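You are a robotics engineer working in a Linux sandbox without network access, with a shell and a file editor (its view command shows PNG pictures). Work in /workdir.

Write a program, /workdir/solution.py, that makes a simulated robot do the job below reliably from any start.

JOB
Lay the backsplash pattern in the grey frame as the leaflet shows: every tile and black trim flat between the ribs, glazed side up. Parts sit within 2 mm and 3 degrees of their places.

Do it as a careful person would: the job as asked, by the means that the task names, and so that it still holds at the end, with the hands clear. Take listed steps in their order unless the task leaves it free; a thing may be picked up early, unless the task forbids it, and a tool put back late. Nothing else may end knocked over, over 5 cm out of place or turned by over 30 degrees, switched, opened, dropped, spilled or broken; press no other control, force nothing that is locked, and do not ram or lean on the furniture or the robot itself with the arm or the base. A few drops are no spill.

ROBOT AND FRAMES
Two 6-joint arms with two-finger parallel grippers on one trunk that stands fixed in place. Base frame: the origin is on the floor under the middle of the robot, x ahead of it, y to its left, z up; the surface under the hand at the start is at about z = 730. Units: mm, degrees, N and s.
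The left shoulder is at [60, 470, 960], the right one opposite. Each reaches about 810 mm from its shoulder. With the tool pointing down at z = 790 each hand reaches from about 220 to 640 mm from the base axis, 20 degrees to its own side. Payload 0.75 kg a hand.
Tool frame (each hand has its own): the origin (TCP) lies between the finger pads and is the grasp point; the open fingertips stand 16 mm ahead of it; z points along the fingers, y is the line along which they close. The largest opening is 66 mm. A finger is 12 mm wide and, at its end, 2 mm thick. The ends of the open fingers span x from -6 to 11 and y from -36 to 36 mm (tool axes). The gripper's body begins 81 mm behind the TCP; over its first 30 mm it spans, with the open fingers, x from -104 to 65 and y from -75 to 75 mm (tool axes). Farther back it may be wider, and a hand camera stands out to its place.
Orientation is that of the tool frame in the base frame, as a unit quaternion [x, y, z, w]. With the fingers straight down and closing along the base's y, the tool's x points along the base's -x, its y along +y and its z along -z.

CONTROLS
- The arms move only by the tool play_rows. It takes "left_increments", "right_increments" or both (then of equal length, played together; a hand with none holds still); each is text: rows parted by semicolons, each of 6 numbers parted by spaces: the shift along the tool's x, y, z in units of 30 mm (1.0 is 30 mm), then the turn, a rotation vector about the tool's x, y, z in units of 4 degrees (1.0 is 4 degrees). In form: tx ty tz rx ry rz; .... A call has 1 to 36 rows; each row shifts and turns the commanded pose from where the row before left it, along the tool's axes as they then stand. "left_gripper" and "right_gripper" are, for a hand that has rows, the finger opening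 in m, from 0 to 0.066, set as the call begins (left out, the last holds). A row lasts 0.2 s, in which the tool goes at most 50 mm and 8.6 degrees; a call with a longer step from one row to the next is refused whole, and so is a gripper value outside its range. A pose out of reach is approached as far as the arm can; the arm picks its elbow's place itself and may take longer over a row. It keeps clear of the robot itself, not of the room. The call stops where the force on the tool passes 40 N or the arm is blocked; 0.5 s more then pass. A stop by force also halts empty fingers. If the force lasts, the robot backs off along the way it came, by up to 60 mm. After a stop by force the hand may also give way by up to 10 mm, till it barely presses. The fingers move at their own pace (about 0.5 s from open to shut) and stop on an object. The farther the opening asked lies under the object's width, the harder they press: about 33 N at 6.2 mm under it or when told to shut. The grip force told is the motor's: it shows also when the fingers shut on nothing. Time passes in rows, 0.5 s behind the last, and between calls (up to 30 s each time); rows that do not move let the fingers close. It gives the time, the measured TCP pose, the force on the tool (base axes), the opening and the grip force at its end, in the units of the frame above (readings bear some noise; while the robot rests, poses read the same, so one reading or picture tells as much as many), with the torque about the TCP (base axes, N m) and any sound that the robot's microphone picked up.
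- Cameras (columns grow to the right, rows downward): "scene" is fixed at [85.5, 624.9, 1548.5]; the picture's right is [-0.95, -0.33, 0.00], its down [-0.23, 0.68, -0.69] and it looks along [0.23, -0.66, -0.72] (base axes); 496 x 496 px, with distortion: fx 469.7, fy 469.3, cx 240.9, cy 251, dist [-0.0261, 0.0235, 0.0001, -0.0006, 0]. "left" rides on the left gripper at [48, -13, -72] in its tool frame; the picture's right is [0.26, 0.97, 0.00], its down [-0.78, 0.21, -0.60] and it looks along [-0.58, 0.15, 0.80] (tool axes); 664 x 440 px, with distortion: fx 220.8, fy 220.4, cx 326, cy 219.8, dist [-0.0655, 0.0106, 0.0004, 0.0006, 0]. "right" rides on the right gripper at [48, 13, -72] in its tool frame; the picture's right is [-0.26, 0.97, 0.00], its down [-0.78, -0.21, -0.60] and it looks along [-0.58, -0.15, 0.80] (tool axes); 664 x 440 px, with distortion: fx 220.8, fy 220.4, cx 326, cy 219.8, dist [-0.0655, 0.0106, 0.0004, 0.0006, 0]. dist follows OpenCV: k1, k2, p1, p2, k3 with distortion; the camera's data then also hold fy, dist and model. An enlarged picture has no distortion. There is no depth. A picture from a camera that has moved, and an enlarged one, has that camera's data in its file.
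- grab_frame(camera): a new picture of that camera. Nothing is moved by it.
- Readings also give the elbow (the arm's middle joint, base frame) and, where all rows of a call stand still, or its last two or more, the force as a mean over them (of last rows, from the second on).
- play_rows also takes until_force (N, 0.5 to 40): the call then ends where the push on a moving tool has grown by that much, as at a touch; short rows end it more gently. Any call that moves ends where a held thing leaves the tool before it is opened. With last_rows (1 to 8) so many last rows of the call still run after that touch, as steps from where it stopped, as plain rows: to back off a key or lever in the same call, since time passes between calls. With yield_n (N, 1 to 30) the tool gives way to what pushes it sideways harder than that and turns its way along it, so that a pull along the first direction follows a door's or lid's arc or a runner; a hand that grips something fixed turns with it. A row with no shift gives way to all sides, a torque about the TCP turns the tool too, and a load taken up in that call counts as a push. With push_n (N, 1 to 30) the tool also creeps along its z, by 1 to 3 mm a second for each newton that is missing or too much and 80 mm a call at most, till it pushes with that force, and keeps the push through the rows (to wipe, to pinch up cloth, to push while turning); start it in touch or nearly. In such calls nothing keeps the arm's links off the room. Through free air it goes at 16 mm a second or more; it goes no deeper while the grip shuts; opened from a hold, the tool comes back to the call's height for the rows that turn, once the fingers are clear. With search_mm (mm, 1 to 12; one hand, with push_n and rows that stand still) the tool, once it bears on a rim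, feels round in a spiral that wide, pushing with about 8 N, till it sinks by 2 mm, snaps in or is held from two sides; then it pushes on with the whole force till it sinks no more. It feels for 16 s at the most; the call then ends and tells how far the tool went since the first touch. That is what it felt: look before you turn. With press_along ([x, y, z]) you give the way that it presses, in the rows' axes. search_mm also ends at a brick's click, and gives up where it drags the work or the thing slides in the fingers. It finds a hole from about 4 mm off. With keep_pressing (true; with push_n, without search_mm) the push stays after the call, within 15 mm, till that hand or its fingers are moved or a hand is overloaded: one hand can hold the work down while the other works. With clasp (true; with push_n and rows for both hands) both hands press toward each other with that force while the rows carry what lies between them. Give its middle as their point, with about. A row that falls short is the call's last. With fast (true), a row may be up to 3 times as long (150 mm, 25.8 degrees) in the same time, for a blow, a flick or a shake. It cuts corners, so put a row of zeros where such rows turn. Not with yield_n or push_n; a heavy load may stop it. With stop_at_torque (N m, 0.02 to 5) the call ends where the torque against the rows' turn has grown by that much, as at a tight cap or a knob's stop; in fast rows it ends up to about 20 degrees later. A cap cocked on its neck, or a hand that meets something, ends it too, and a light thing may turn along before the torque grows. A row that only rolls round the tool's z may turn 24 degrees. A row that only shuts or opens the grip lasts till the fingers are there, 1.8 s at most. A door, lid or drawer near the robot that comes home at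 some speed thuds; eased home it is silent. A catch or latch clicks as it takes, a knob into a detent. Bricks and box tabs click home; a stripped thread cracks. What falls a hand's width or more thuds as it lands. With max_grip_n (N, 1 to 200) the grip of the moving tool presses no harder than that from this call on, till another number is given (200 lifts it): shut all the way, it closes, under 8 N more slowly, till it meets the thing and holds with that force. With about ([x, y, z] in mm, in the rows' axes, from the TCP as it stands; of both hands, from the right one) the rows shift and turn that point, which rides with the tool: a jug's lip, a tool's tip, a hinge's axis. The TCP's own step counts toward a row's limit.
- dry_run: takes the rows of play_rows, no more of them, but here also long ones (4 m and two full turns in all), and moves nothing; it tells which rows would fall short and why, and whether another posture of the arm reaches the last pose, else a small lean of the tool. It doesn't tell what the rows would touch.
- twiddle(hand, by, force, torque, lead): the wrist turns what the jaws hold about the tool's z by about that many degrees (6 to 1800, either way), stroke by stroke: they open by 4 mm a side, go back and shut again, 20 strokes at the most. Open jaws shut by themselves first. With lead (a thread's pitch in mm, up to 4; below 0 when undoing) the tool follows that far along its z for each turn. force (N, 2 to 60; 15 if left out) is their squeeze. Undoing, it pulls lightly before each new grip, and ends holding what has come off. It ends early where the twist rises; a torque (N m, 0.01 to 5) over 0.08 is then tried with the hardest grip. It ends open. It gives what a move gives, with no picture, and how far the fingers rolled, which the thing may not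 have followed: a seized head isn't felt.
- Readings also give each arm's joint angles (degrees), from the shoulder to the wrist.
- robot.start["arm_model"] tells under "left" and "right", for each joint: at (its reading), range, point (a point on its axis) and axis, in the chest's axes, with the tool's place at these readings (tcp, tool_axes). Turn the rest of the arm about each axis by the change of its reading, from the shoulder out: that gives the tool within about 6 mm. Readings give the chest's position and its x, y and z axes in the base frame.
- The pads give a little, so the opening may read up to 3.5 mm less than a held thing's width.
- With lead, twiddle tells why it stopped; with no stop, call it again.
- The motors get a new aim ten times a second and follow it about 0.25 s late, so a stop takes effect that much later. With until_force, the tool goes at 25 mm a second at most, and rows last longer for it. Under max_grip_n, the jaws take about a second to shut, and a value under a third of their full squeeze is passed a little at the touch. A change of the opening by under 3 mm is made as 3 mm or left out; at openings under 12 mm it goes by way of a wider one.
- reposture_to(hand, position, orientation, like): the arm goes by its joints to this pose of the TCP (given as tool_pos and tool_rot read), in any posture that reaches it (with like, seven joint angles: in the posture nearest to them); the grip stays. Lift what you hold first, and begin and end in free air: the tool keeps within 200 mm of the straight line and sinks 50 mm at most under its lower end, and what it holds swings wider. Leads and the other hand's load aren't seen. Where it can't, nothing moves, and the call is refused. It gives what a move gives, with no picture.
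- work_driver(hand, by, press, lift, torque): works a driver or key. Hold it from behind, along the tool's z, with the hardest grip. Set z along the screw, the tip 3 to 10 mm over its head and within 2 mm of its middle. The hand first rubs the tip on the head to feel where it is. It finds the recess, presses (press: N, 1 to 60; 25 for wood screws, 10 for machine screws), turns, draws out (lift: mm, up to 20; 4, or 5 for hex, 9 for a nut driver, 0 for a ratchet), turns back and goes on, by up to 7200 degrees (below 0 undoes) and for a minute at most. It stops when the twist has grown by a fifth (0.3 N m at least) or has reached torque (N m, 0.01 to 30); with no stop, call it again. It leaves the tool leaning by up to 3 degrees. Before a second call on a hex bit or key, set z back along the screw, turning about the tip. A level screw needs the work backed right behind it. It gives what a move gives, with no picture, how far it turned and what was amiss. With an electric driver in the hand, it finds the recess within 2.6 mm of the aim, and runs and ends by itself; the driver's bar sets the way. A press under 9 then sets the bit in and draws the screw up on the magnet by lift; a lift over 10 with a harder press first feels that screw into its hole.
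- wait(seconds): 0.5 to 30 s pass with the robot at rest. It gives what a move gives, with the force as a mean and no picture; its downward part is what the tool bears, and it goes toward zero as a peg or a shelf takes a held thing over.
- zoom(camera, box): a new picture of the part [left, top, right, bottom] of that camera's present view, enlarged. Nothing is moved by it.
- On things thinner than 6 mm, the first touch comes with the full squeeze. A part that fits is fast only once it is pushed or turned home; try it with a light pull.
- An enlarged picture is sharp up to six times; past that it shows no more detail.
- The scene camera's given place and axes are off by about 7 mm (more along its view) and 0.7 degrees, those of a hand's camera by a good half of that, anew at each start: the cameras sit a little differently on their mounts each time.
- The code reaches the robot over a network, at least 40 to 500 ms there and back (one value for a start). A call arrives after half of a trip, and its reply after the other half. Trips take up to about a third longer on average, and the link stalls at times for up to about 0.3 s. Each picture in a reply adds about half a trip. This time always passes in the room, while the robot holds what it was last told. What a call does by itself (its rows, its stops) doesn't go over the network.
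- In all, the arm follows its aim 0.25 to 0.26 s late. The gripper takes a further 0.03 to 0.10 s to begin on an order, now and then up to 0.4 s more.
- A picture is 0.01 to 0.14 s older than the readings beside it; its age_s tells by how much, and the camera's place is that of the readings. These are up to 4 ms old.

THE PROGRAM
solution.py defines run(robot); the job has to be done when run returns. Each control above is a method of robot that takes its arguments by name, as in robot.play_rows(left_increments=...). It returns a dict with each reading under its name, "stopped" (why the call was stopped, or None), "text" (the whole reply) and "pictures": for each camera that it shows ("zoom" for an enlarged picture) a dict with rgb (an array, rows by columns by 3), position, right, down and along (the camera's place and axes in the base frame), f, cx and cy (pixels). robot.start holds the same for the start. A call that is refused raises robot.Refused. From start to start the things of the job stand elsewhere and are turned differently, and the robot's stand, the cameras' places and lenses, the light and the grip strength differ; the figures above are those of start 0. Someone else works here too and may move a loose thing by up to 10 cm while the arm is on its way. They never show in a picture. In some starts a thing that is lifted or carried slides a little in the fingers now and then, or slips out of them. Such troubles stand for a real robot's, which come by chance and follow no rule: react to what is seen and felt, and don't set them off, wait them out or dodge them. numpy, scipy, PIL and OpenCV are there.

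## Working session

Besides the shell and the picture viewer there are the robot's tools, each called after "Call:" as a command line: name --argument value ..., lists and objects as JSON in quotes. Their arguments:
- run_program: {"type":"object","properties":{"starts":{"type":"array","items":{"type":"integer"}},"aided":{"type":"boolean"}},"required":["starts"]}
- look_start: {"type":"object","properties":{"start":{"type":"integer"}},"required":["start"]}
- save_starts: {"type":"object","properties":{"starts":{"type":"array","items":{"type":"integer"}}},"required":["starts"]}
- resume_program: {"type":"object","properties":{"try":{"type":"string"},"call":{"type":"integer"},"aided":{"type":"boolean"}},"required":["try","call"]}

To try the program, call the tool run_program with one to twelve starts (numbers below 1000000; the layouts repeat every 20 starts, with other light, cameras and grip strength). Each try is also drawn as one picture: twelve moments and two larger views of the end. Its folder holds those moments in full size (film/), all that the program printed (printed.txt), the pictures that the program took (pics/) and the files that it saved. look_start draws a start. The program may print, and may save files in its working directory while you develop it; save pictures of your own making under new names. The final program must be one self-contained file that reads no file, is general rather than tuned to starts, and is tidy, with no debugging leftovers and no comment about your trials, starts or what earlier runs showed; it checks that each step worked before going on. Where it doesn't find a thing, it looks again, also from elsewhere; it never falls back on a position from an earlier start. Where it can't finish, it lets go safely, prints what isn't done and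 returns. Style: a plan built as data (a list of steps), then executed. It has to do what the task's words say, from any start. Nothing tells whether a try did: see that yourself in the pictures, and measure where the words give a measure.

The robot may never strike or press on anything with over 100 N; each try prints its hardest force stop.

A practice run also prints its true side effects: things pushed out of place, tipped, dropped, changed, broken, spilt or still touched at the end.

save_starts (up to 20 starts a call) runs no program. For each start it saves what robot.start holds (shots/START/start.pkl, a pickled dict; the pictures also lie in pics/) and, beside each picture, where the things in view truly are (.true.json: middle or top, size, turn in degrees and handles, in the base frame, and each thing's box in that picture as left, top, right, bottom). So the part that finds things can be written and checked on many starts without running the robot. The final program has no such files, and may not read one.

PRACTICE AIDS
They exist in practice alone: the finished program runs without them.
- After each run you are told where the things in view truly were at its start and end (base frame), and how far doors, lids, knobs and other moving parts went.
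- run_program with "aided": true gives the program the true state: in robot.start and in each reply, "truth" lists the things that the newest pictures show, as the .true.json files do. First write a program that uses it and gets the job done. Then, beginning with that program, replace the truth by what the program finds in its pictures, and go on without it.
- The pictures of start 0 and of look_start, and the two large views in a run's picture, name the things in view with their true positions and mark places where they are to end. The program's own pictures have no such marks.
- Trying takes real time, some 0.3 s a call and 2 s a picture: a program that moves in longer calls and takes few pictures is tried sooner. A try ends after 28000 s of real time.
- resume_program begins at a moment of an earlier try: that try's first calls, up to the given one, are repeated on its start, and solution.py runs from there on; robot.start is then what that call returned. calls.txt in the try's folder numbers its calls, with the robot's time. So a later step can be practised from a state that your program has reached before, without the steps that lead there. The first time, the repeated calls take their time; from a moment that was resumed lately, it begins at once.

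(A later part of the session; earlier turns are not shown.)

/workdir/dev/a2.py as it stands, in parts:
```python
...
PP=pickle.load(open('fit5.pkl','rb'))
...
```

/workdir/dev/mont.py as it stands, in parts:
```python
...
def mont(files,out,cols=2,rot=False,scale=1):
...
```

View /workdir/v/a.png

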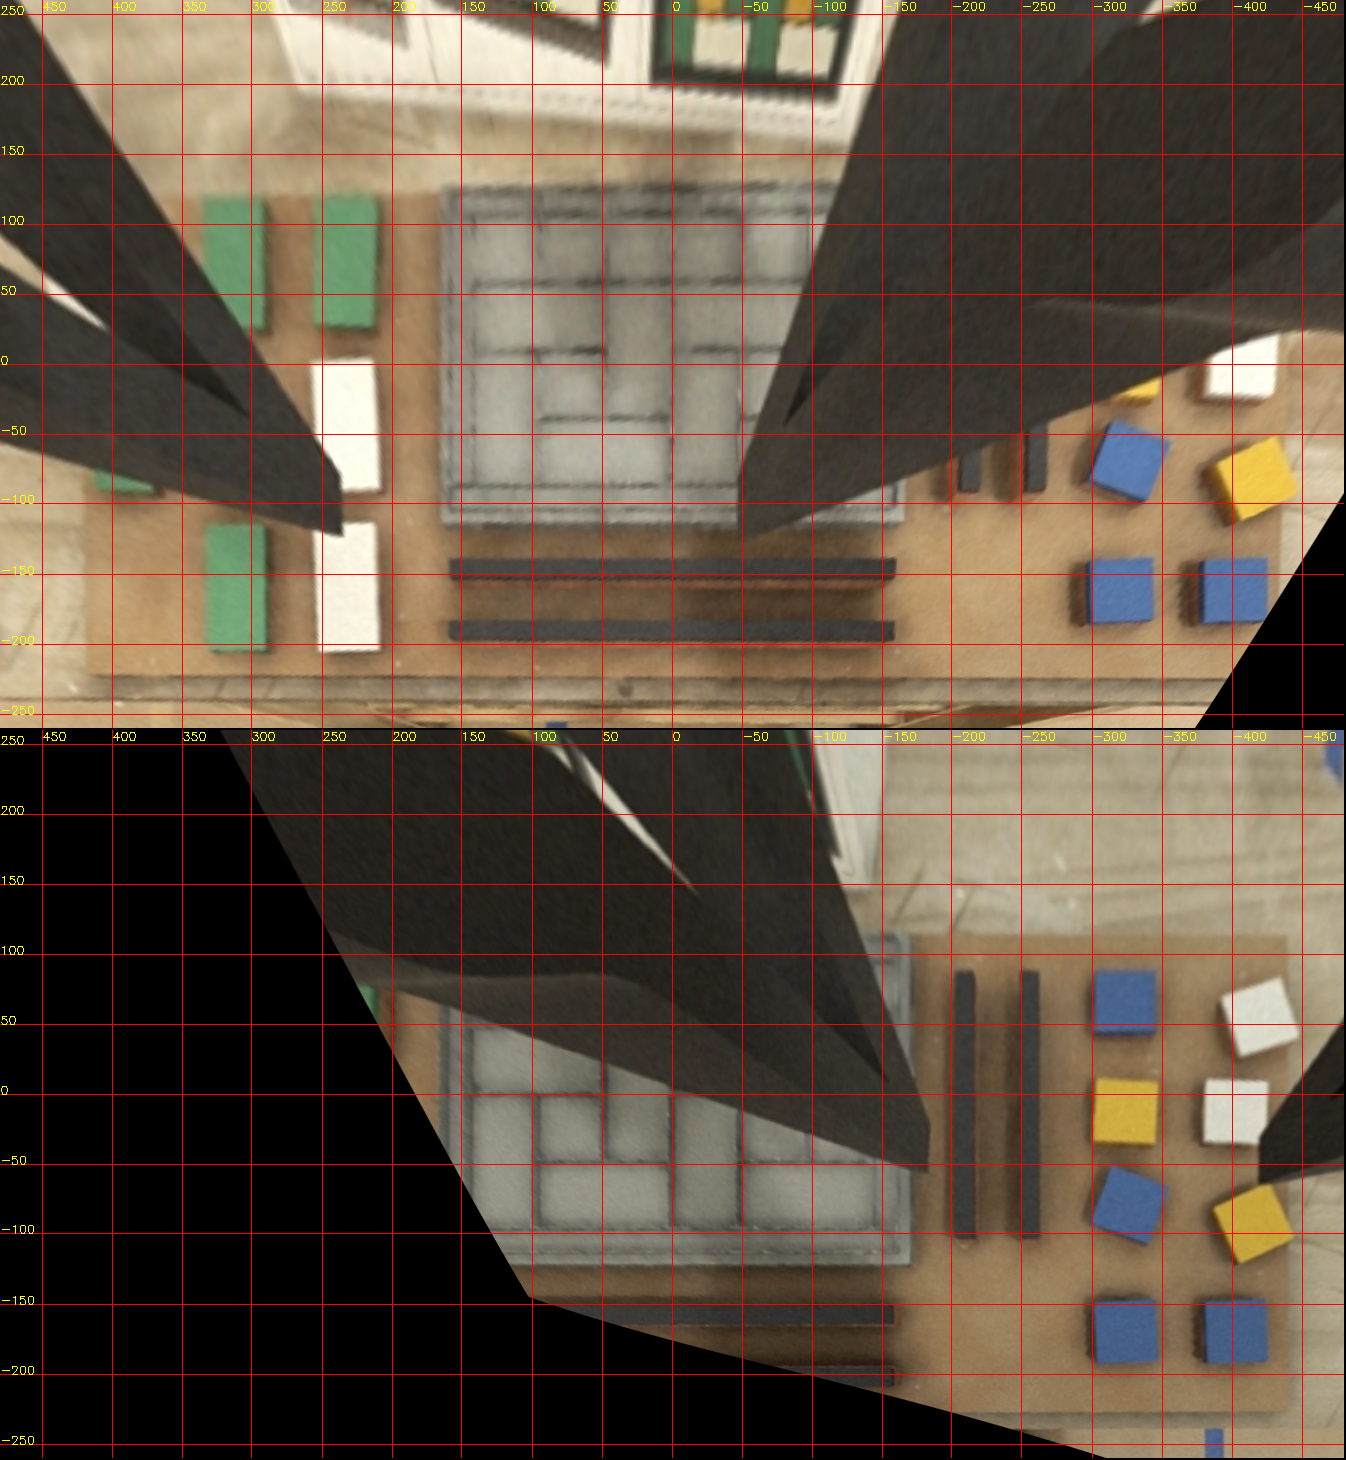

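```bash
cd /workdir; ls; ls dev runs shots shots/0; cat dev/lib0.py
```

```text
dev
pics
runs
shots
solution.py
start0
v
dev:
a1.py
a2.py
a3.py
a4.py
a5.py
a6.py
a7.py
a8.py
a9.py
base0.py
dl.py
e1.py
e2.py
e3.py
e4.py
fit5.pkl
k1.py
kin0.py
lib0.py
mont.py
vis0.py

runs:
002_start0
003_start7
004_start0
005_start3
006_start3
007_start0

shots:
0
1
10
11
12
13
14
15
16
17
18
19
2
3
4
5
6
7
8
9

shots/0:
pics
start.pkl
import numpy as np, pickle, time
from scipy.spatial.transform import Rotation as Rot
np.set_printoptions(precision=2,suppress=True,linewidth=200)
LOG=[]
def call(robot,name,**kw):
    t=time.time()
    r=getattr(robot,name)(**kw)
    LOG.append((name,kw,r,time.time()-t))
    return r
def dump():
    pickle.dump(LOG,open('log.pkl','wb'))
def pose(r,h):
    T=np.eye(4);T[:3,:3]=Rot.from_quat(r[h+'_tool_rot']).as_matrix();T[:3,3]=r[h+'_tool_pos'];return T
def mk(p,yaw=0,pitch=0,roll=0):
    T=np.eye(4)
    T[:3,:3]=Rot.from_euler('z',yaw,degrees=True).as_matrix()@np.diag([-1.,1,-1])@Rot.from_euler('yx',[pitch,roll],degrees=True).as_matrix()
    T[:3,3]=p;return T
def rows(A,B,step=25,turn=6,n=None):
    d=B[:3,3]-A[:3,3]; w=Rot.from_matrix(A[:3,:3].T@B[:3,:3]).as_rotvec()
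    n=n or max(1,int(np.ceil(max(np.linalg.norm(d)/step,np.degrees(np.linalg.norm(w))/turn))))
    R=A[:3,:3];out=[]
    for i in range(n):
        out.append(np.r_[R.T@d/n/30,np.degrees(w)/n/4]);R=R@Rot.from_rotvec(w/n).as_matrix()
    return out
def txt(rs): return ';'.join(' '.join('%.5f'%v for v in r) for r in rs)
def err(A,B):
    return np.r_[A[:3,3]-B[:3,3],np.degrees(Rot.from_matrix(A[:3,:3]@B[:3,:3].T).as_rotvec())]
def rz(a): c,s=np.cos(a),np.sin(a); return np.array([[c,-s,0],[s,c,0],[0,0,1.]])
def ry(a): c,s=np.cos(a),np.sin(a); return np.array([[c,0,s],[0,1.,0],[-s,0,c]])
def rx(a): c,s=np.cos(a),np.sin(a); return np.array([[1.,0,0],[0,c,-s],[0,s,c]])
SH={'left':np.array([60,470,960.]),'right':np.array([60,-470,960.])}
SG={'left':np.array([-1,1,1,-1,1,-1.]),'right':np.ones(6)}
def fk(h,q,full=False):
    q=np.radians(q);R=rz(q[0])@ry(q[1]);e=SH[h]+R@[59.55,0,300];R=R@ry(q[2]);w=e+R@[0,0,300.]
    R=R@rz(q[3])@ry(q[4])@rz(q[5]);T=np.eye(4);T[:3,:3]=R;T[:3,3]=w+R[:,2]*199.7
    return (T,e,w) if full else T
def ik(h,T):
    W=T[:3,3]-199.7*T[:3,2]-SH[h];q1=np.arctan2(W[1],W[0]);r=np.hypot(W[0],W[1]);L1=np.hypot(59.55,300);a0=np.arctan2(59.55,300)
    c=(r*r+W[2]**2-L1*L1-9e4)/(600*L1)
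    if abs(c)>1: return None
    b=np.arccos(c);q3=a0+b;q2=np.arctan2(r,W[2])-np.arctan2(300*np.sin(b),L1+300*c)-a0
    M=(rz(q1)@ry(q2+q3)).T@T[:3,:3]
    return np.degrees([q1,q2,q3,np.arctan2(M[1,2],M[0,2]),np.arccos(M[2,2]),np.arctan2(M[2,1],-M[2,0])])
def qread(r,h): return np.delete(np.array(r[h+'_joint angles']),2)*SG[h]
```

```bash
cd /workdir; cat dev/vis0.py; cat dev/dl.py; cat dev/a2.py
```

```text
from dl import *
from scipy.ndimage import map_coordinates, gaussian_filter1d
from scipy.optimize import least_squares
def se3(v):
    T=np.eye(4);T[:3,:3]=Rot.from_rotvec(np.radians(v[3:])).as_matrix();T[:3,3]=v[:3];return T
def log3(T): return np.r_[T[:3,3],np.degrees(Rot.from_matrix(T[:3,:3]).as_rotvec())]
inv=np.linalg.inv
def camT(p):
    T=np.eye(4);R=np.c_[p['right'],p['down'],p['along']];u,_,v=np.linalg.svd(R);T[:3,:3]=u@v;T[:3,3]=p['position'];return T
def proj(p,X):
    z=np.maximum(X[...,2],1e-3);x=X[...,0]/z;y=X[...,1]/z
    if 'dist' in p:
        k1,k2,p1,p2,k3=p['dist'];r=np.minimum(x*x+y*y,9);d=1+r*(k1+r*(k2+r*k3))
        x,y=x*d+2*p1*x*y+p2*(r+2*x*x),y*d+p1*(r+2*y*y)+2*p2*x*y
    return np.stack([p['f']*x+p['cx'],p.get('fy',p['f'])*y+p['cy']],-1)
def tr(T,X): return X@T[:3,:3].T+T[:3,3]
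def ribs(o=18.,pitch=48.,ov=None):
    # cells: (row0,row1,col0,col1); x=96-48*row, y=144-48*col
    cells=[(0,1,c,c+1) for c in range(6)]
    for c in(0,3): cells+=[(1,2,c,c+2),(1,3,c+2,c+3),(3,4,c+1,c+3),(2,4,c,c+1),(2,3,c+1,c+2)]
    S=set()
    for r0,r1,c0,c1 in cells:
        for r in range(r0,r1): S|={(r,c0,r+1,c0),(r,c1,r+1,c1)}
        for c in range(c0,c1): S|={(r0,c,r0,c+1),(r1,c,r1,c+1)}
    L=[((96-48*a,144-48*b),(96-48*c,144-48*d)) for a,b,c,d in sorted(S)]
    if o:
        X,Y=96+o,144+(ov or o)
        L+=[((s*X,-Y),(s*X,Y)) for s in(1,-1)]+[((-X,s*Y),(X,s*Y)) for s in(1,-1)]
    return np.array(L,float)
def samples(L,z,step=4,margin=3):
    P=[];D=[];I=[]
    for i,(a,b) in enumerate(L):
        l=np.linalg.norm(b-a);d=(b-a)/l
        for t in np.linspace(margin,l-margin,max(2,int((l-2*margin)/step)+1)): P.append([*(a+d*t),z]);D.append([*d,0]);I.append(i)
    return np.array(P),np.array(D),np.array(I)
def gray(p):
    if 'g' not in p: p['g']=np.log(p['rgb'].astype(np.float32).mean(2)+10)
    return p['g']
def fmask(p):
    g=cv2.GaussianBlur(p['rgb'].max(2),(0,0),2);m=(g<np.percentile(g,70)*0.5).astype(np.uint8)
    m=cv2.morphologyEx(m,cv2.MORPH_OPEN,np.ones((9,9)))
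    return cv2.dilate(m,np.ones((9,9)))>0
def prof(img,uv,n,R,ds=0.5,tang=(-2,-1,0,1,2)):
    s=np.arange(-R,R+1e-6,ds);t=np.c_[-n[:,1],n[:,0]]
    Q=uv[:,None,None]+s[None,:,None,None]*n[:,None,None]+np.array(tang)[None,None,:,None]*t[:,None,None]
    Q=Q.astype(np.float32).reshape(len(uv),-1,2)
    v=cv2.remap(img,Q[...,0],Q[...,1],cv2.INTER_CUBIC,borderMode=cv2.BORDER_REPLICATE)
    return s,v.reshape(len(uv),len(s),len(tang),*img.shape[2:]).mean(2)
def geom(p,C,P,D):
    X=tr(C,P);uv=proj(p,X);t=proj(p,tr(C,P+0.1*D))-uv;t/=np.linalg.norm(t,axis=1)[:,None]+1e-12
    n=np.c_[t[:,1],-t[:,0]];H,W=p['rgb'].shape[:2]
    ok=(X[:,2]>15)&(uv[:,0]>4)&(uv[:,0]<W-5)&(uv[:,1]>4)&(uv[:,1]<H-5)
    return X,uv,n,ok
def peak(s,r):
    k=np.clip(r.argmax(1),1,r.shape[1]-2);i=np.arange(len(r));a,b,c=r[i,k-1],r[i,k],r[i,k+1]
    d=np.clip(0.5*(a-c)/np.minimum(a-2*b+c,-1e-9),-1,1)
    return s[k]+d*(s[1]-s[0]),np.where((b>=a)&(b>=c),b,0)
def ridge(p,C,P,D,R):
    X,uv,n,ok=geom(p,C,P,D)
    if 'm' not in p:p['m']=fmask(p)
    ii=np.where(ok)[0];ii=ii[~p['m'][uv[ii,1].astype(int),uv[ii,0].astype(int)]]
    ii=ii[np.linalg.norm(X[ii],axis=1)<p["f"]*2.3]
    if len(ii)<10: return ii,uv[ii],n[ii],ii*0.
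    sig=max(0.8,p['f']/220*0.55)
    s,v=prof(gray(p),uv[ii],n[ii],R+4*sig)
    r=-gaussian_filter1d(v-v.mean(1,keepdims=True),sig*2,axis=1,order=2)*4*sig*sig
    k=np.abs(s)<=R;o,a=peak(s[k],r[:,k]);g=a>0.015
    return ii[g],(uv[ii]+o[:,None]*n[ii])[g],n[ii][g],a[g]
def fit(p,C,P,D,Rs=(4,3,2,2)):
    for R in Rs:
        ii,m,n,a=ridge(p,C,P,D,R*p['f']/220)
        if len(ii)<20: return C,0,9
        f=lambda v:((proj(p,tr(se3(v)@C,P[ii]))-m)*n).sum(1)*220/p['f']
        r=least_squares(f,np.zeros(6),loss='cauchy',f_scale=R/6);C=se3(r.x)@C
    e=r.fun;return C,(np.abs(e)<0.5).sum(),np.median(np.abs(e))*1.48
def coarse(p,C,P,sig=(5,5,5,3,3,3),n=1500,seed=0):
    g=gray(p);rng=np.random.default_rng(seed);m=fmask(p);H,W=g.shape;sig=np.array(sig,float);best=np.zeros((1,6))
    for sc,k in((4,1),(4,.5),(3,.3),(2,.15),(2,.07)):
        F=np.clip(cv2.GaussianBlur(g,(0,0),sc*2.5)-cv2.GaussianBlur(g,(0,0),sc),-.05,.05);F[cv2.dilate(m.astype(np.uint8),np.ones((9,9)))>0]=0
        F[[0,-1]]=0;F[:,[0,-1]]=0
        V=best[rng.integers(len(best),size=n)]+rng.normal(size=(n,6))*sig*k
        X=tr(C,P);X=np.einsum('nij,pj->npi',Rot.from_rotvec(np.radians(V[:,3:])).as_matrix(),X)+V[:,None,:3]
        uv=proj(p,X);s=F[np.clip(uv[...,1]+.5,0,H-1).astype(int),np.clip(uv[...,0]+.5,0,W-1).astype(int)].sum(1)
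        best=V[np.argsort(-s)[:20]]
    return se3(best[0])@C
def draw(p,C,P,col=(0,0,255),im=None,k=1):
    if im is None: im=cv2.resize(p['rgb'][...,::-1],None,fx=k,fy=k,interpolation=cv2.INTER_CUBIC)
    X=tr(C,P)
    for u in proj(p,X[X[:,2]>10]):
        if abs(u).max()<5000: cv2.circle(im,tuple((((u+.5)*k-.5)*16).astype(int)),10,col,-1,cv2.LINE_AA,4)
    return im
from lib0 import *
import cv2
def pics(path):
    L=pickle.load(open(path,'rb'));out=[];last=None
    for i,(n,kw,r,dt) in enumerate(L):
        if 'left_tool_pos' in r: last=r
        if n in('grab_frame','zoom'):
            p=dict(list(r['pictures'].values())[0]);p['cam']=kw['camera'];p['zoom']=n=='zoom';p['r']=last;p['i']=i;out.append(p)
    return out
from vis0 import *
PP=pickle.load(open('fit5.pkl','rb'))
def qest(r,h):
    q0=qread(r,h);T=pose(r,h)
    def f(q):
        A,e,w=fk(h,q,True);d=err(A,T)
        return np.r_[(q-q0)/0.03,d[:3]/0.05,d[3:]/0.04,(e-r[h+'_elbow'])/0.3]
    return least_squares(f,q0).x
def nomX(h):
    s=1 if h=='left' else -1
    a=np.array([-.5767,.1525*s,.8026]);r=np.array([.2556*s,.9668,0]);a/=np.linalg.norm(a);r-=a*(a@r);r/=np.linalg.norm(r)
    T=np.eye(4);T[:3,:3]=np.c_[r,np.cross(a,r),a];T[:3,3]=[48.3,-12.8*s,-72.2];return T
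def grav(h,q):
    T,e,w=fk(h,q,True);R1=rz(np.radians(q[0]));ay=R1[:,1];R3=R1@ry(np.radians(q[1]+q[2]));R4=R3@rz(np.radians(q[3]))
    g=np.array([0,0,-9.81]);hand=w+T[:3,:3]@[-15,0,100]
    ms=[(0.8,SH[h]+(e-SH[h])*.7),(0.75,e+(w-e)*.6),(0.95,hand)]
    tq=lambda o,a,k:sum(m*np.cross(c-o,g)@a for m,c in ms[k:])/1000
    return np.array([0,tq(SH[h],ay,0),tq(e,ay,1),tq(w,R3[:,2],2),tq(w,R4[:,1],2),tq(w,T[:3,2],2)])
if __name__=='__main__':
  for h in SH:
    S=[p for p in PP if p['cam']==h and not p['zoom'] and p['n']>170 and not(p['n']==186)]
    Q=[qest(p['r'],h) for p in S];G=[grav(h,q) for q in Q]
    print('given',np.array([log3(inv(nomX(h))@inv(fk(h,q))@camT(p)) for p,q in zip(S,Q)]).std(0))
    for useG in(0,1):
      for src in('q','cam'):
        def res(v):
            F=se3([405,40,754+v[12],0,0,0]);o=[]
            for p,q,g in zip(S,Q,G):
                if src=='cam': q=ik(h,camT(p)@inv(nomX(h)))
                o.append(err(F@inv(p['C']),fk(h,q+v[:6]+useG*v[13:19]*g)@nomX(h)@se3(v[6:12])))
            return np.array(o)
        r=least_squares(lambda v:np.r_[(res(v)/[.1,.1,.1,.04,.04,.04]).ravel(),v/np.r_[[3]*6,[5]*3,[.5]*3,5,[3]*6]],np.zeros(19))
        print(h,useG,src,'dq',r.x[:6],'X',r.x[6:12],'z',r.x[12].round(2),'c',r.x[13:],'\n   rms',res(r.x).std(0))
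```

View /workdir/start0/pics/000_scene.png

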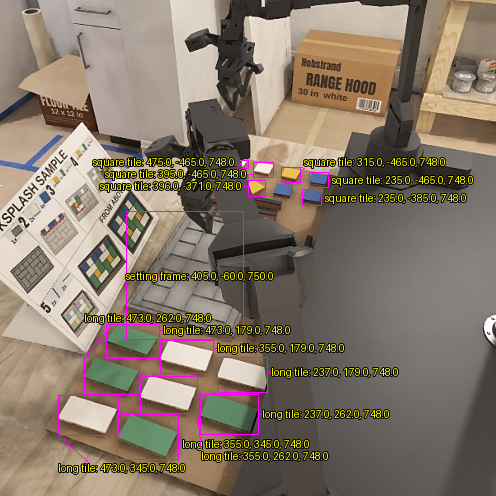

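```bash
cd /workdir; cat dev/a9.py dev/a5.py dev/a4.py dev/mont.py; ls v runs/005_start3/pics | head -60; cat shots/0/pics/000_left.true.json | head -40
```

```text
from a2 import *
from mont import mont
def rectify(p,C,z,x0=-260,x1=260,y0=-480,y1=480,k=1.4):
    xs=np.arange(x1,x0,-1/k);ys=np.arange(y1,y0,-1/k);Y,X=np.meshgrid(ys,xs)
    Q=tr(C,np.stack([X,Y,X*0+z],-1));uv=proj(p,Q).astype(np.float32);uv[(Q[...,2]<10)|(np.hypot(Q[...,0],Q[...,1])>2.4*Q[...,2])]=-9
    im=cv2.remap(p['rgb'][...,::-1].copy(),uv[...,0],uv[...,1],cv2.INTER_LINEAR)
    for x in range(-250,260,50): cv2.line(im,(0,int((x1-x)*k)),(im.shape[1],int((x1-x)*k)),(0,0,255),1);cv2.putText(im,str(x),(0,int((x1-x)*k)),0,.4,(0,255,255))
    for y in range(-450,480,50): cv2.line(im,(int((y1-y)*k),0),(int((y1-y)*k),2000),(0,0,255),1);cv2.putText(im,str(y),(int((y1-y)*k),10),0,.4,(0,255,255))
    return im
P,D,I=samples(ribs(17),5);Pc=samples(ribs(17),2,10)[0];ims=[]
for i in(13,):
  s=pickle.load(open(f'../shots/{i}/start.pkl','rb'))
  for h in SH:
    p=s['pictures'][h];C0=inv(camT(p))@se3([555,40,754,0,0,0])
    C,n,e=max([fit(p,coarse(p,C0,Pc,seed=k),P,D,(4,3,2)) for k in range(3)],key=lambda r:r[1]);print(n,e)
    ims.append(rectify(p,C,0))
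mont(ims,'../v/a.png',1)
from a4 import *
def fl2(G,w):
    A=fl(G[:13],w);B=fl(G[13:],w);n=len(A[0])//2
    return np.vstack([A[0][:n],B[0][n:]]),np.vstack([A[1][:n],B[1][n:]])
g0=np.array([7.5,17,-3,17,1.5,-.2,0,.3,.4,0,0,0,0.]);G=np.r_[g0,g0]
S=[dict(PP[i],k=0) for i in range(1,12,2)]+[dict(PP[i],k=1) for i in range(74,85,2)]
P4=pics('../runs/004_start0/log.pkl');S+=[dict(p,k=2) for p in P4 if p['zoom'] and p['cam']=='left' and p['f']<600 and p['r']['left_opening']>10]
V=np.array([[.39,1.07,.3,.16,.25,.19],[-.3,.75,.09,.28,-.1,0],[0,0,0,0,0,0.]])
prior=V.copy()
def CC(p,V): return inv(nomX(p['cam'])@se3(V[p['k']]))
W=lambda p:p['r'][p['cam']+'_opening']
for R in(25,15,8,5,3,3):
    M=[step(p,CC(p,V),*fl2(G,W(p)),R) for p in S]
    def res(v):
        G=v[:26];V=v[26:].reshape(-1,6)
        return np.concatenate([((proj(p,tr(CC(p,V),fl2(G,W(p))[0][ii]))-m)*n).sum(1) for p,(ii,m,n) in zip(S,M)])
    sg=np.array([3,3,3,3,1,.3,.3,.3,.3,1,.3,.5,.3]*2)
    r=least_squares(lambda v:np.r_[res(v),(v[:26]-np.r_[g0,g0])/sg*.3,((v[26:].reshape(-1,6)-prior)/[[.5,.5,.5,.1,.1,.1]]/[[1],[1],[8]]).ravel()*.3],np.r_[G,V.ravel()],loss='soft_l1',f_scale=R/6)
    G=r.x[:26];V=r.x[26:].reshape(-1,6);print(R,len(res(r.x)),np.median(np.abs(res(r.x))))
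print(G.reshape(2,-1).round(3).tolist(),V,sep='\n')
mont([draw(p,CC(p,V),fl2(G,W(p))[0]) for p in (S[0],S[4],S[6],S[9],S[12],S[13])],'../v/a.png')
from a2 import *
from mont import mont
def ray(p,u,v): return np.array([(u-p['cx'])/p['f'],(v-p['cy'])/p['f'],1])
X=nomX('left')@se3([.39,1.07,.3,.16,.25,.19])
p=PP[1]
for (u,v),y in(((117,116),-33),((114,179),-33),((545,217),33),((518,267),33),((40,330),-33),((552,441),33)):
    d=X[:3,:3]@ray(p,u,v);print(X[:3,3]+d*(y-X[1,3])/d[1])
def fl(g,w):
    xa,za,xb,zb,t,sx1,sy1,sx2,sy2,dy,dx2,dz2,dy3=g;out=[]
    for s in(-1,1):
        V1=np.array([xa,dy,za]);V2=V1+[dx2,t,dz2];V3=np.array([xb,dy+dy3,zb])
        for a,b,sg,n in((V2+np.array([sx2,sy2,-1])*28,V2,1,20),(V2,V1,1,3),(V1,V3,1,10),(V3,V3+np.array([sx1,sy1,-1])*30,1,20)):
            ts=np.linspace(0,1,n+2)[1:-1] if n>3 else np.array([.4,.5,.6])
            P=a+ts[:,None]*(b-a);D=np.tile((b-a)/np.linalg.norm(b-a),(n,1));P[:,1]=s*(P[:,1]+w/2);D[:,1]*=s
            out.append((P,D*-s))
    return np.vstack([o[0] for o in out]),np.vstack([o[1] for o in out])
def step(p,C,P,D,R):
    X,uv,n,ok=geom(p,C,P,D);ii=np.where(ok)[0]
    s,v=prof(p['rgb'].astype(np.float32).mean(2),uv[ii],n[ii],R+4,tang=(-1,0,1))
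    r=gaussian_filter1d(v,2,axis=1,order=1)*2;k=np.abs(s)<=R
    lg=gaussian_filter1d(np.log(v+10),2,axis=1,order=1)
    o,a=peak(s[k],r[:,k]);g=a>6
    return ii[g],(uv[ii]+o[:,None]*n[ii])[g],n[ii][g]
if __name__=='__main__':
    g=np.array([6,16,-6,16,1.5,-.1,0,.3,.4,0,0,0,0.])
    S=[PP[i] for i in list(range(1,12,2))+list(range(74,85,2))]
    XX={'left':X,'right':nomX('right')@se3([-.3,.75,.09,.28,-.1,0])}
    ims=[draw(p,inv(XX[p['cam']]),fl(g,p['r'][p['cam']+'_opening'])[0]) for p in (S[0],S[4],S[6],S[9])]
    mont(ims,'../v/a.png');print([p['r'][p['cam']+'_opening'] for p in S])
import sys,cv2,numpy as np
def mont(files,out,cols=2,rot=False,scale=1):
    a=[]
    for f in files:
        x=cv2.imread(f) if isinstance(f,str) else f
        if rot and x.shape[1]>x.shape[0]: x=cv2.rotate(x,cv2.ROTATE_180)
        if scale!=1: x=cv2.resize(x,None,fx=scale,fy=scale,interpolation=cv2.INTER_AREA if scale<1 else cv2.INTER_CUBIC)
        a.append(x)
    H=max(x.shape[0] for x in a);W=max(x.shape[1] for x in a)
    a=[cv2.copyMakeBorder(x,0,H-x.shape[0]+2,0,W-x.shape[1]+2,cv2.BORDER_CONSTANT) for x in a]
    while len(a)%cols:a.append(a[0]*0)
    cv2.imwrite(out,np.vstack([np.hstack(a[i:i+cols]) for i in range(0,len(a),cols)]))
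if __name__=='__main__':
    mont(sys.argv[3:],sys.argv[1],int(sys.argv[2]))
runs/005_start3/pics:
000_left.json
000_left.png
000_right.json
000_right.png
000_scene.json
000_scene.png
006_left.json
006_left.png
007_zoom.json
007_zoom.png
010_left.json
010_left.png
011_zoom.json
011_zoom.png
015_left.json
015_left.png
016_zoom.json
016_zoom.png
019_left.json
019_left.png
020_zoom.json
020_zoom.png
024_left.json
024_left.png
025_zoom.json
025_zoom.png
028_left.json
028_left.png
029_zoom.json
029_zoom.png
032_left.json
032_left.png
034_left.json
034_left.png
036_left.json
036_left.png
039_left.json
039_left.png
041_left.json
041_left.png
044_left.json
044_left.png
046_left.json
046_left.png
049_left.json
049_left.png
051_left.json
051_left.png
053_left.json
053_left.png
056_left.json
056_left.png
058_left.json
058_left.png
060_left.json
060_left.png
062_left.json
062_left.png
065_left.json
{"time_s": 0.0, "things": [{"name": "setting frame", "centre": [405.0, -60.0, 750.0], "size": [338.0, 242.0, 17.0], "yaw": -90.0, "tilt": 0, "foot_top_z": [742.0, 759.0], "box": [121, 11, 415, 230]}, {"name": "long tile", "centre": [355.0, 179.0, 748.0], "size": [93.0, 45.0, 12.0], "yaw": 3.0, "tilt": 0, "foot_top_z": [742.0, 754.0], "box": [410, 106, 471, 177]}, {"name": "long tile", "centre": [355.0, 345.0, 748.0], "size": [93.0, 45.0, 12.0], "yaw": -2.0, "tilt": 0, "foot_top_z": [742.0, 754.0], "box": [500, 133, 571, 198]}, {"name": "long tile", "centre": [473.0, 262.0, 748.0], "size": [93.0, 45.0, 12.0], "yaw": 0.0, "tilt": 0, "foot_top_z": [742.0, 754.0], "box": [440, 193, 477, 225]}, {"name": "long tile", "centre": [237.0, 179.0, 748.0], "size": [93.0, 45.0, 12.0], "yaw": 2.0, "tilt": 0, "foot_top_z": [742.0, 754.0], "box": [443, -11, 530, 96]}, {"name": "square tile", "centre": [396.0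, -371.0, 748.0], "size": [45.0, 45.0, 12.0], "yaw": -119.0, "tilt": 0, "foot_top_z": [742.0, 754.0], "box": [30, 72, 78, 125]}, {"name": "long tile", "centre": [355.0, 262.0, 748.0], "size": [93.0, 45.0, 12.0], "yaw": 3.0, "tilt": 0, "foot_top_z": [742.0, 754.0], "box": [458, 120, 523, 188]}, {"name": "long tile", "centre": [473.0, 179.0, 748.0], "size": [93.0, 45.0, 12.0], "yaw": -2.0, "tilt": 0, "foot_top_z": [742.0, 754.0], "box": [384, 183, 432, 232]}, {"name": "long tile", "centre": [237.0, 262.0, 748.0], "size": [93.0, 45.0, 12.0], "yaw": 0.0, "tilt": 0, "foot_top_z": [742.0, 754.0], "box": [497, 9, 594, 113]}, {"name": "long tile", "centre": [473.0, 345.0, 748.0], "size": [93.0, 45.0, 12.0], "yaw": 2.0, "tilt": 0, "foot_top_z": [742.0, 754.0], "box": [473, 202, 517, 243]}, {"name": "square tile", "centre": [315.0, -465.0, 748.0], "size": [45.0, 45.0, 12.0], "yaw": -93.0, "tilt": 0, "foot_top_z": [742.0, 754.0]}, {"name": "square tile", "centre": [235.0, -385.0, 748.0], "size": [45.0, 45.0, 12.0], "yaw": -87.0, "tilt": 0, "foot_top_z": [742.0, 754.0]}, {"name": "square tile", "centre": [395.0, -465.0, 748.0], "size": [45.0, 45.0, 12.0], "yaw": -92.0, "tilt": 0, "foot_top_z": [742.0, 754.0], "box": [-13, 68, 16, 108]}, {"name": "square tile", "centre": [485.0, -373.0, 748.0], "size": [45.0, 45.0, 12.0], "yaw": 118.0, "tilt": 0, "foot_top_z": [742.0, 754.0], "box": [56, 141, 103, 170]}, {"name": "square tile", "centre": [235.0, -465.0, 748.0], "size": [45.0, 45.0, 12.0], "yaw": -88.0, "tilt": 0, "foot_top_z": [742.0, 754.0]}, {"name": "square tile", "centre": [475.0, -465.0, 748.0], "size": [45.0, 45.0, 12.0], "yaw": -93.0, "tilt": 0, "foot_top_z": [742.0, 754.0], "box": [-8, 125, 46, 161]}]}
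```

```bash
cd /workdir; python3 -c "
import cv2,numpy as np
rows=[]
for s in (0,4,7,13):
    rows.append(np.hstack([cv2.imread(f'shots/{s}/pics/000_{c}.png') for c in('left','right')]))
cv2.imwrite('v/m.png',np.vstack(rows))"
```

```text
(no output)
```

View /workdir/v/m.png

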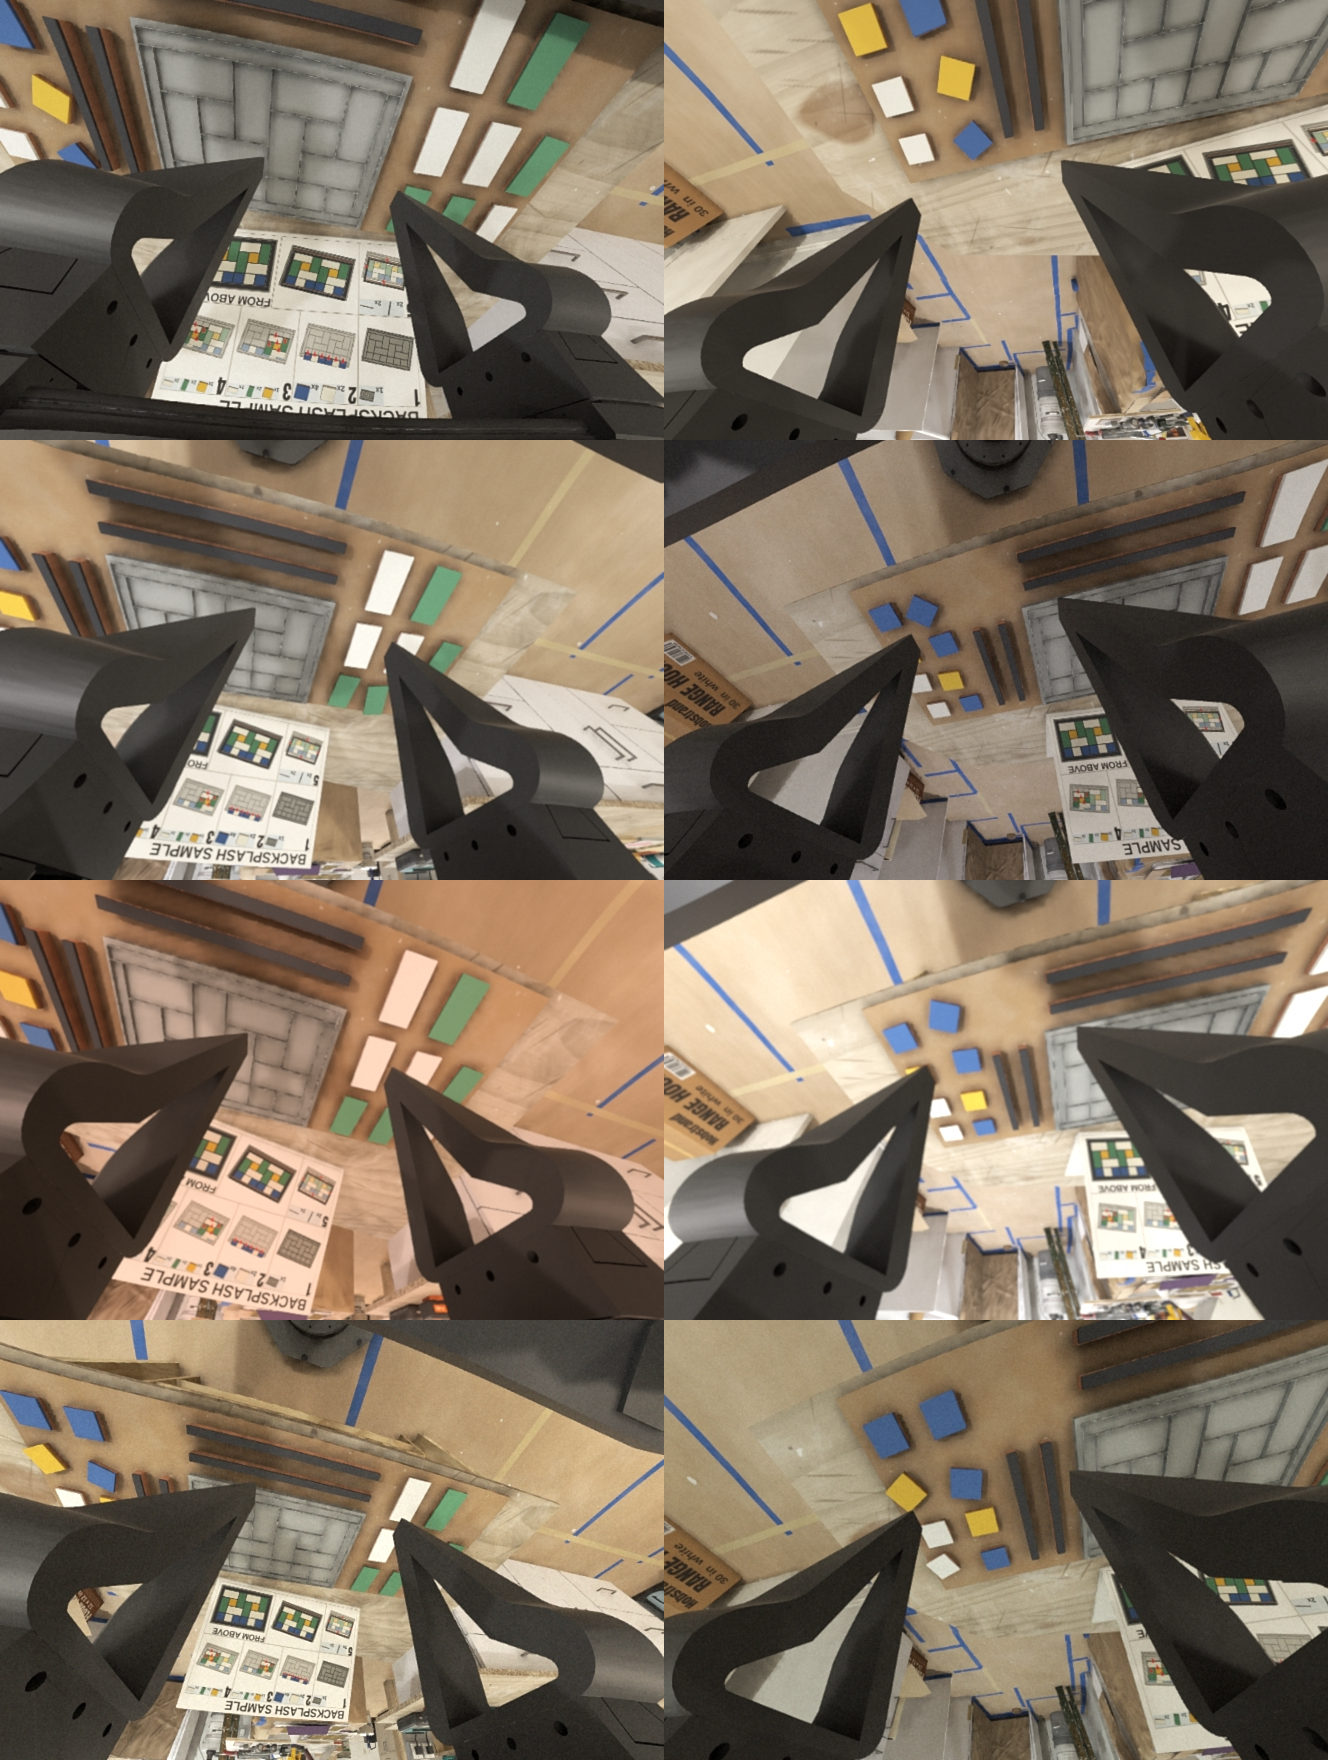

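```bash
cd /workdir/dev; df -h /workdir | tail -1; du -sh ../runs; python3 -c "
from a2 import *
from mont import mont
for i,p in enumerate(PP[:14]): print(i,p['cam'],p['zoom'],p['r'][p['cam']+'_opening'],p['r'][p['cam']+'_tool_pos'])
mont([PP[i]['rgb'][...,::-1].copy() for i in (0,2,4,6,8,10)],'../v/a.png')
"; cat e2.py | head -60
```

```text
/dev/vda        252G  1.8G   80G   3% /
231M	../runs
0 left False 66.0 [339.2, 62.1, 852.2]
1 left True 66.0 [339.2, 62.1, 852.2]
2 left False 56.1 [340.0, 61.1, 852.1]
3 left True 56.1 [340.0, 61.1, 852.1]
4 left False 45.0 [340.0, 60.7, 852.2]
5 left True 45.0 [340.0, 60.7, 852.2]
6 left False 30.1 [340.2, 60.5, 852.2]
7 left True 30.1 [340.2, 60.5, 852.2]
8 left False 14.9 [340.3, 60.4, 852.2]
9 left True 14.9 [340.3, 60.4, 852.2]
10 left False 66.0 [340.3, 60.2, 852.1]
11 left True 66.0 [340.3, 60.2, 852.1]
12 left False 66.0 [384.7, 159.7, 810.4]
13 left False 66.0 [421.5, 55.0, 847.6]
def run(robot):
    LOG.append(('start',{},robot.start,0))
    cmd={h:pose(robot.start,h) for h in SH}
    def go(h,T,g=None,**kw):
        rs=rows(cmd[h],T,step=35,turn=8)
        if g is not None: kw[h+'_gripper']=g
        r=call(robot,'play_rows',**{h+'_increments':txt(rs)},**kw)
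        cmd[h]=T;LOG[-1][1]['cmd']=(h,T)
        e=err(pose(r,h),T)
        if r['stopped'] or np.abs(e).max()>10: print('cmd',h,T[:3,3],'err',e,r['stopped'],r['text'][-300:])
        return r
    def pic(h): call(robot,'grab_frame',camera=h)
    def ok(h,T):
        q=ik(h,T);return q is not None and q[1]<68 and q[2]>20 and abs(q[5])<170
    rng=np.random.default_rng(1)
    go('right',mk([330,-330,1000]))
    for h,s in(('left',1),('right',-1)):
        # fingers against the frame's grey at several openings
        go(h,mk([340,40+s*20,850]))
        for g in(66,56,45,30,15,66):
            go(h,cmd[h],g/1000);go(h,cmd[h]);pic(h)
            call(robot,'zoom',camera=h,box=[216,120,436,266])
        n=0
        while n<26:
            T=mk([rng.uniform(330,440),40+s*rng.uniform(-70,130),rng.uniform(805,880)],rng.choice([0,0,s*-90,s*-45])+rng.uniform(-10,10),0,0)
            T[:3,:3]=T[:3,:3]@ry(np.radians(-rng.uniform(0,25)))
            if not ok(h,T): continue
            go(h,T);pic(h);n+=1
            if n%9==0:
                for d in([3,0,0],[-3,0,0],[-3,0,0],[3,0,0],[0,3,0],[0,-3,0],[0,-3,0],[0,3,0],[0,0,5],[0,0,-5]):
                    T=cmd[h].copy();T[:3,3]+=d;go(h,T);pic(h)
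        # close views for the frame's measures
        for p,y in(([300,40+s*130,810],0),([370,40+s*130,800],-s*90),([360,40+s*20,800],0)):
            go(h,mk(p,y));pic(h)
            for b in([166,0,332,110],[332,0,498,110],[166,100,332,210],[332,100,498,210]): call(robot,'zoom',camera=h,box=b)
        go(h,mk([330,s*330,1000]))
    dump()
```

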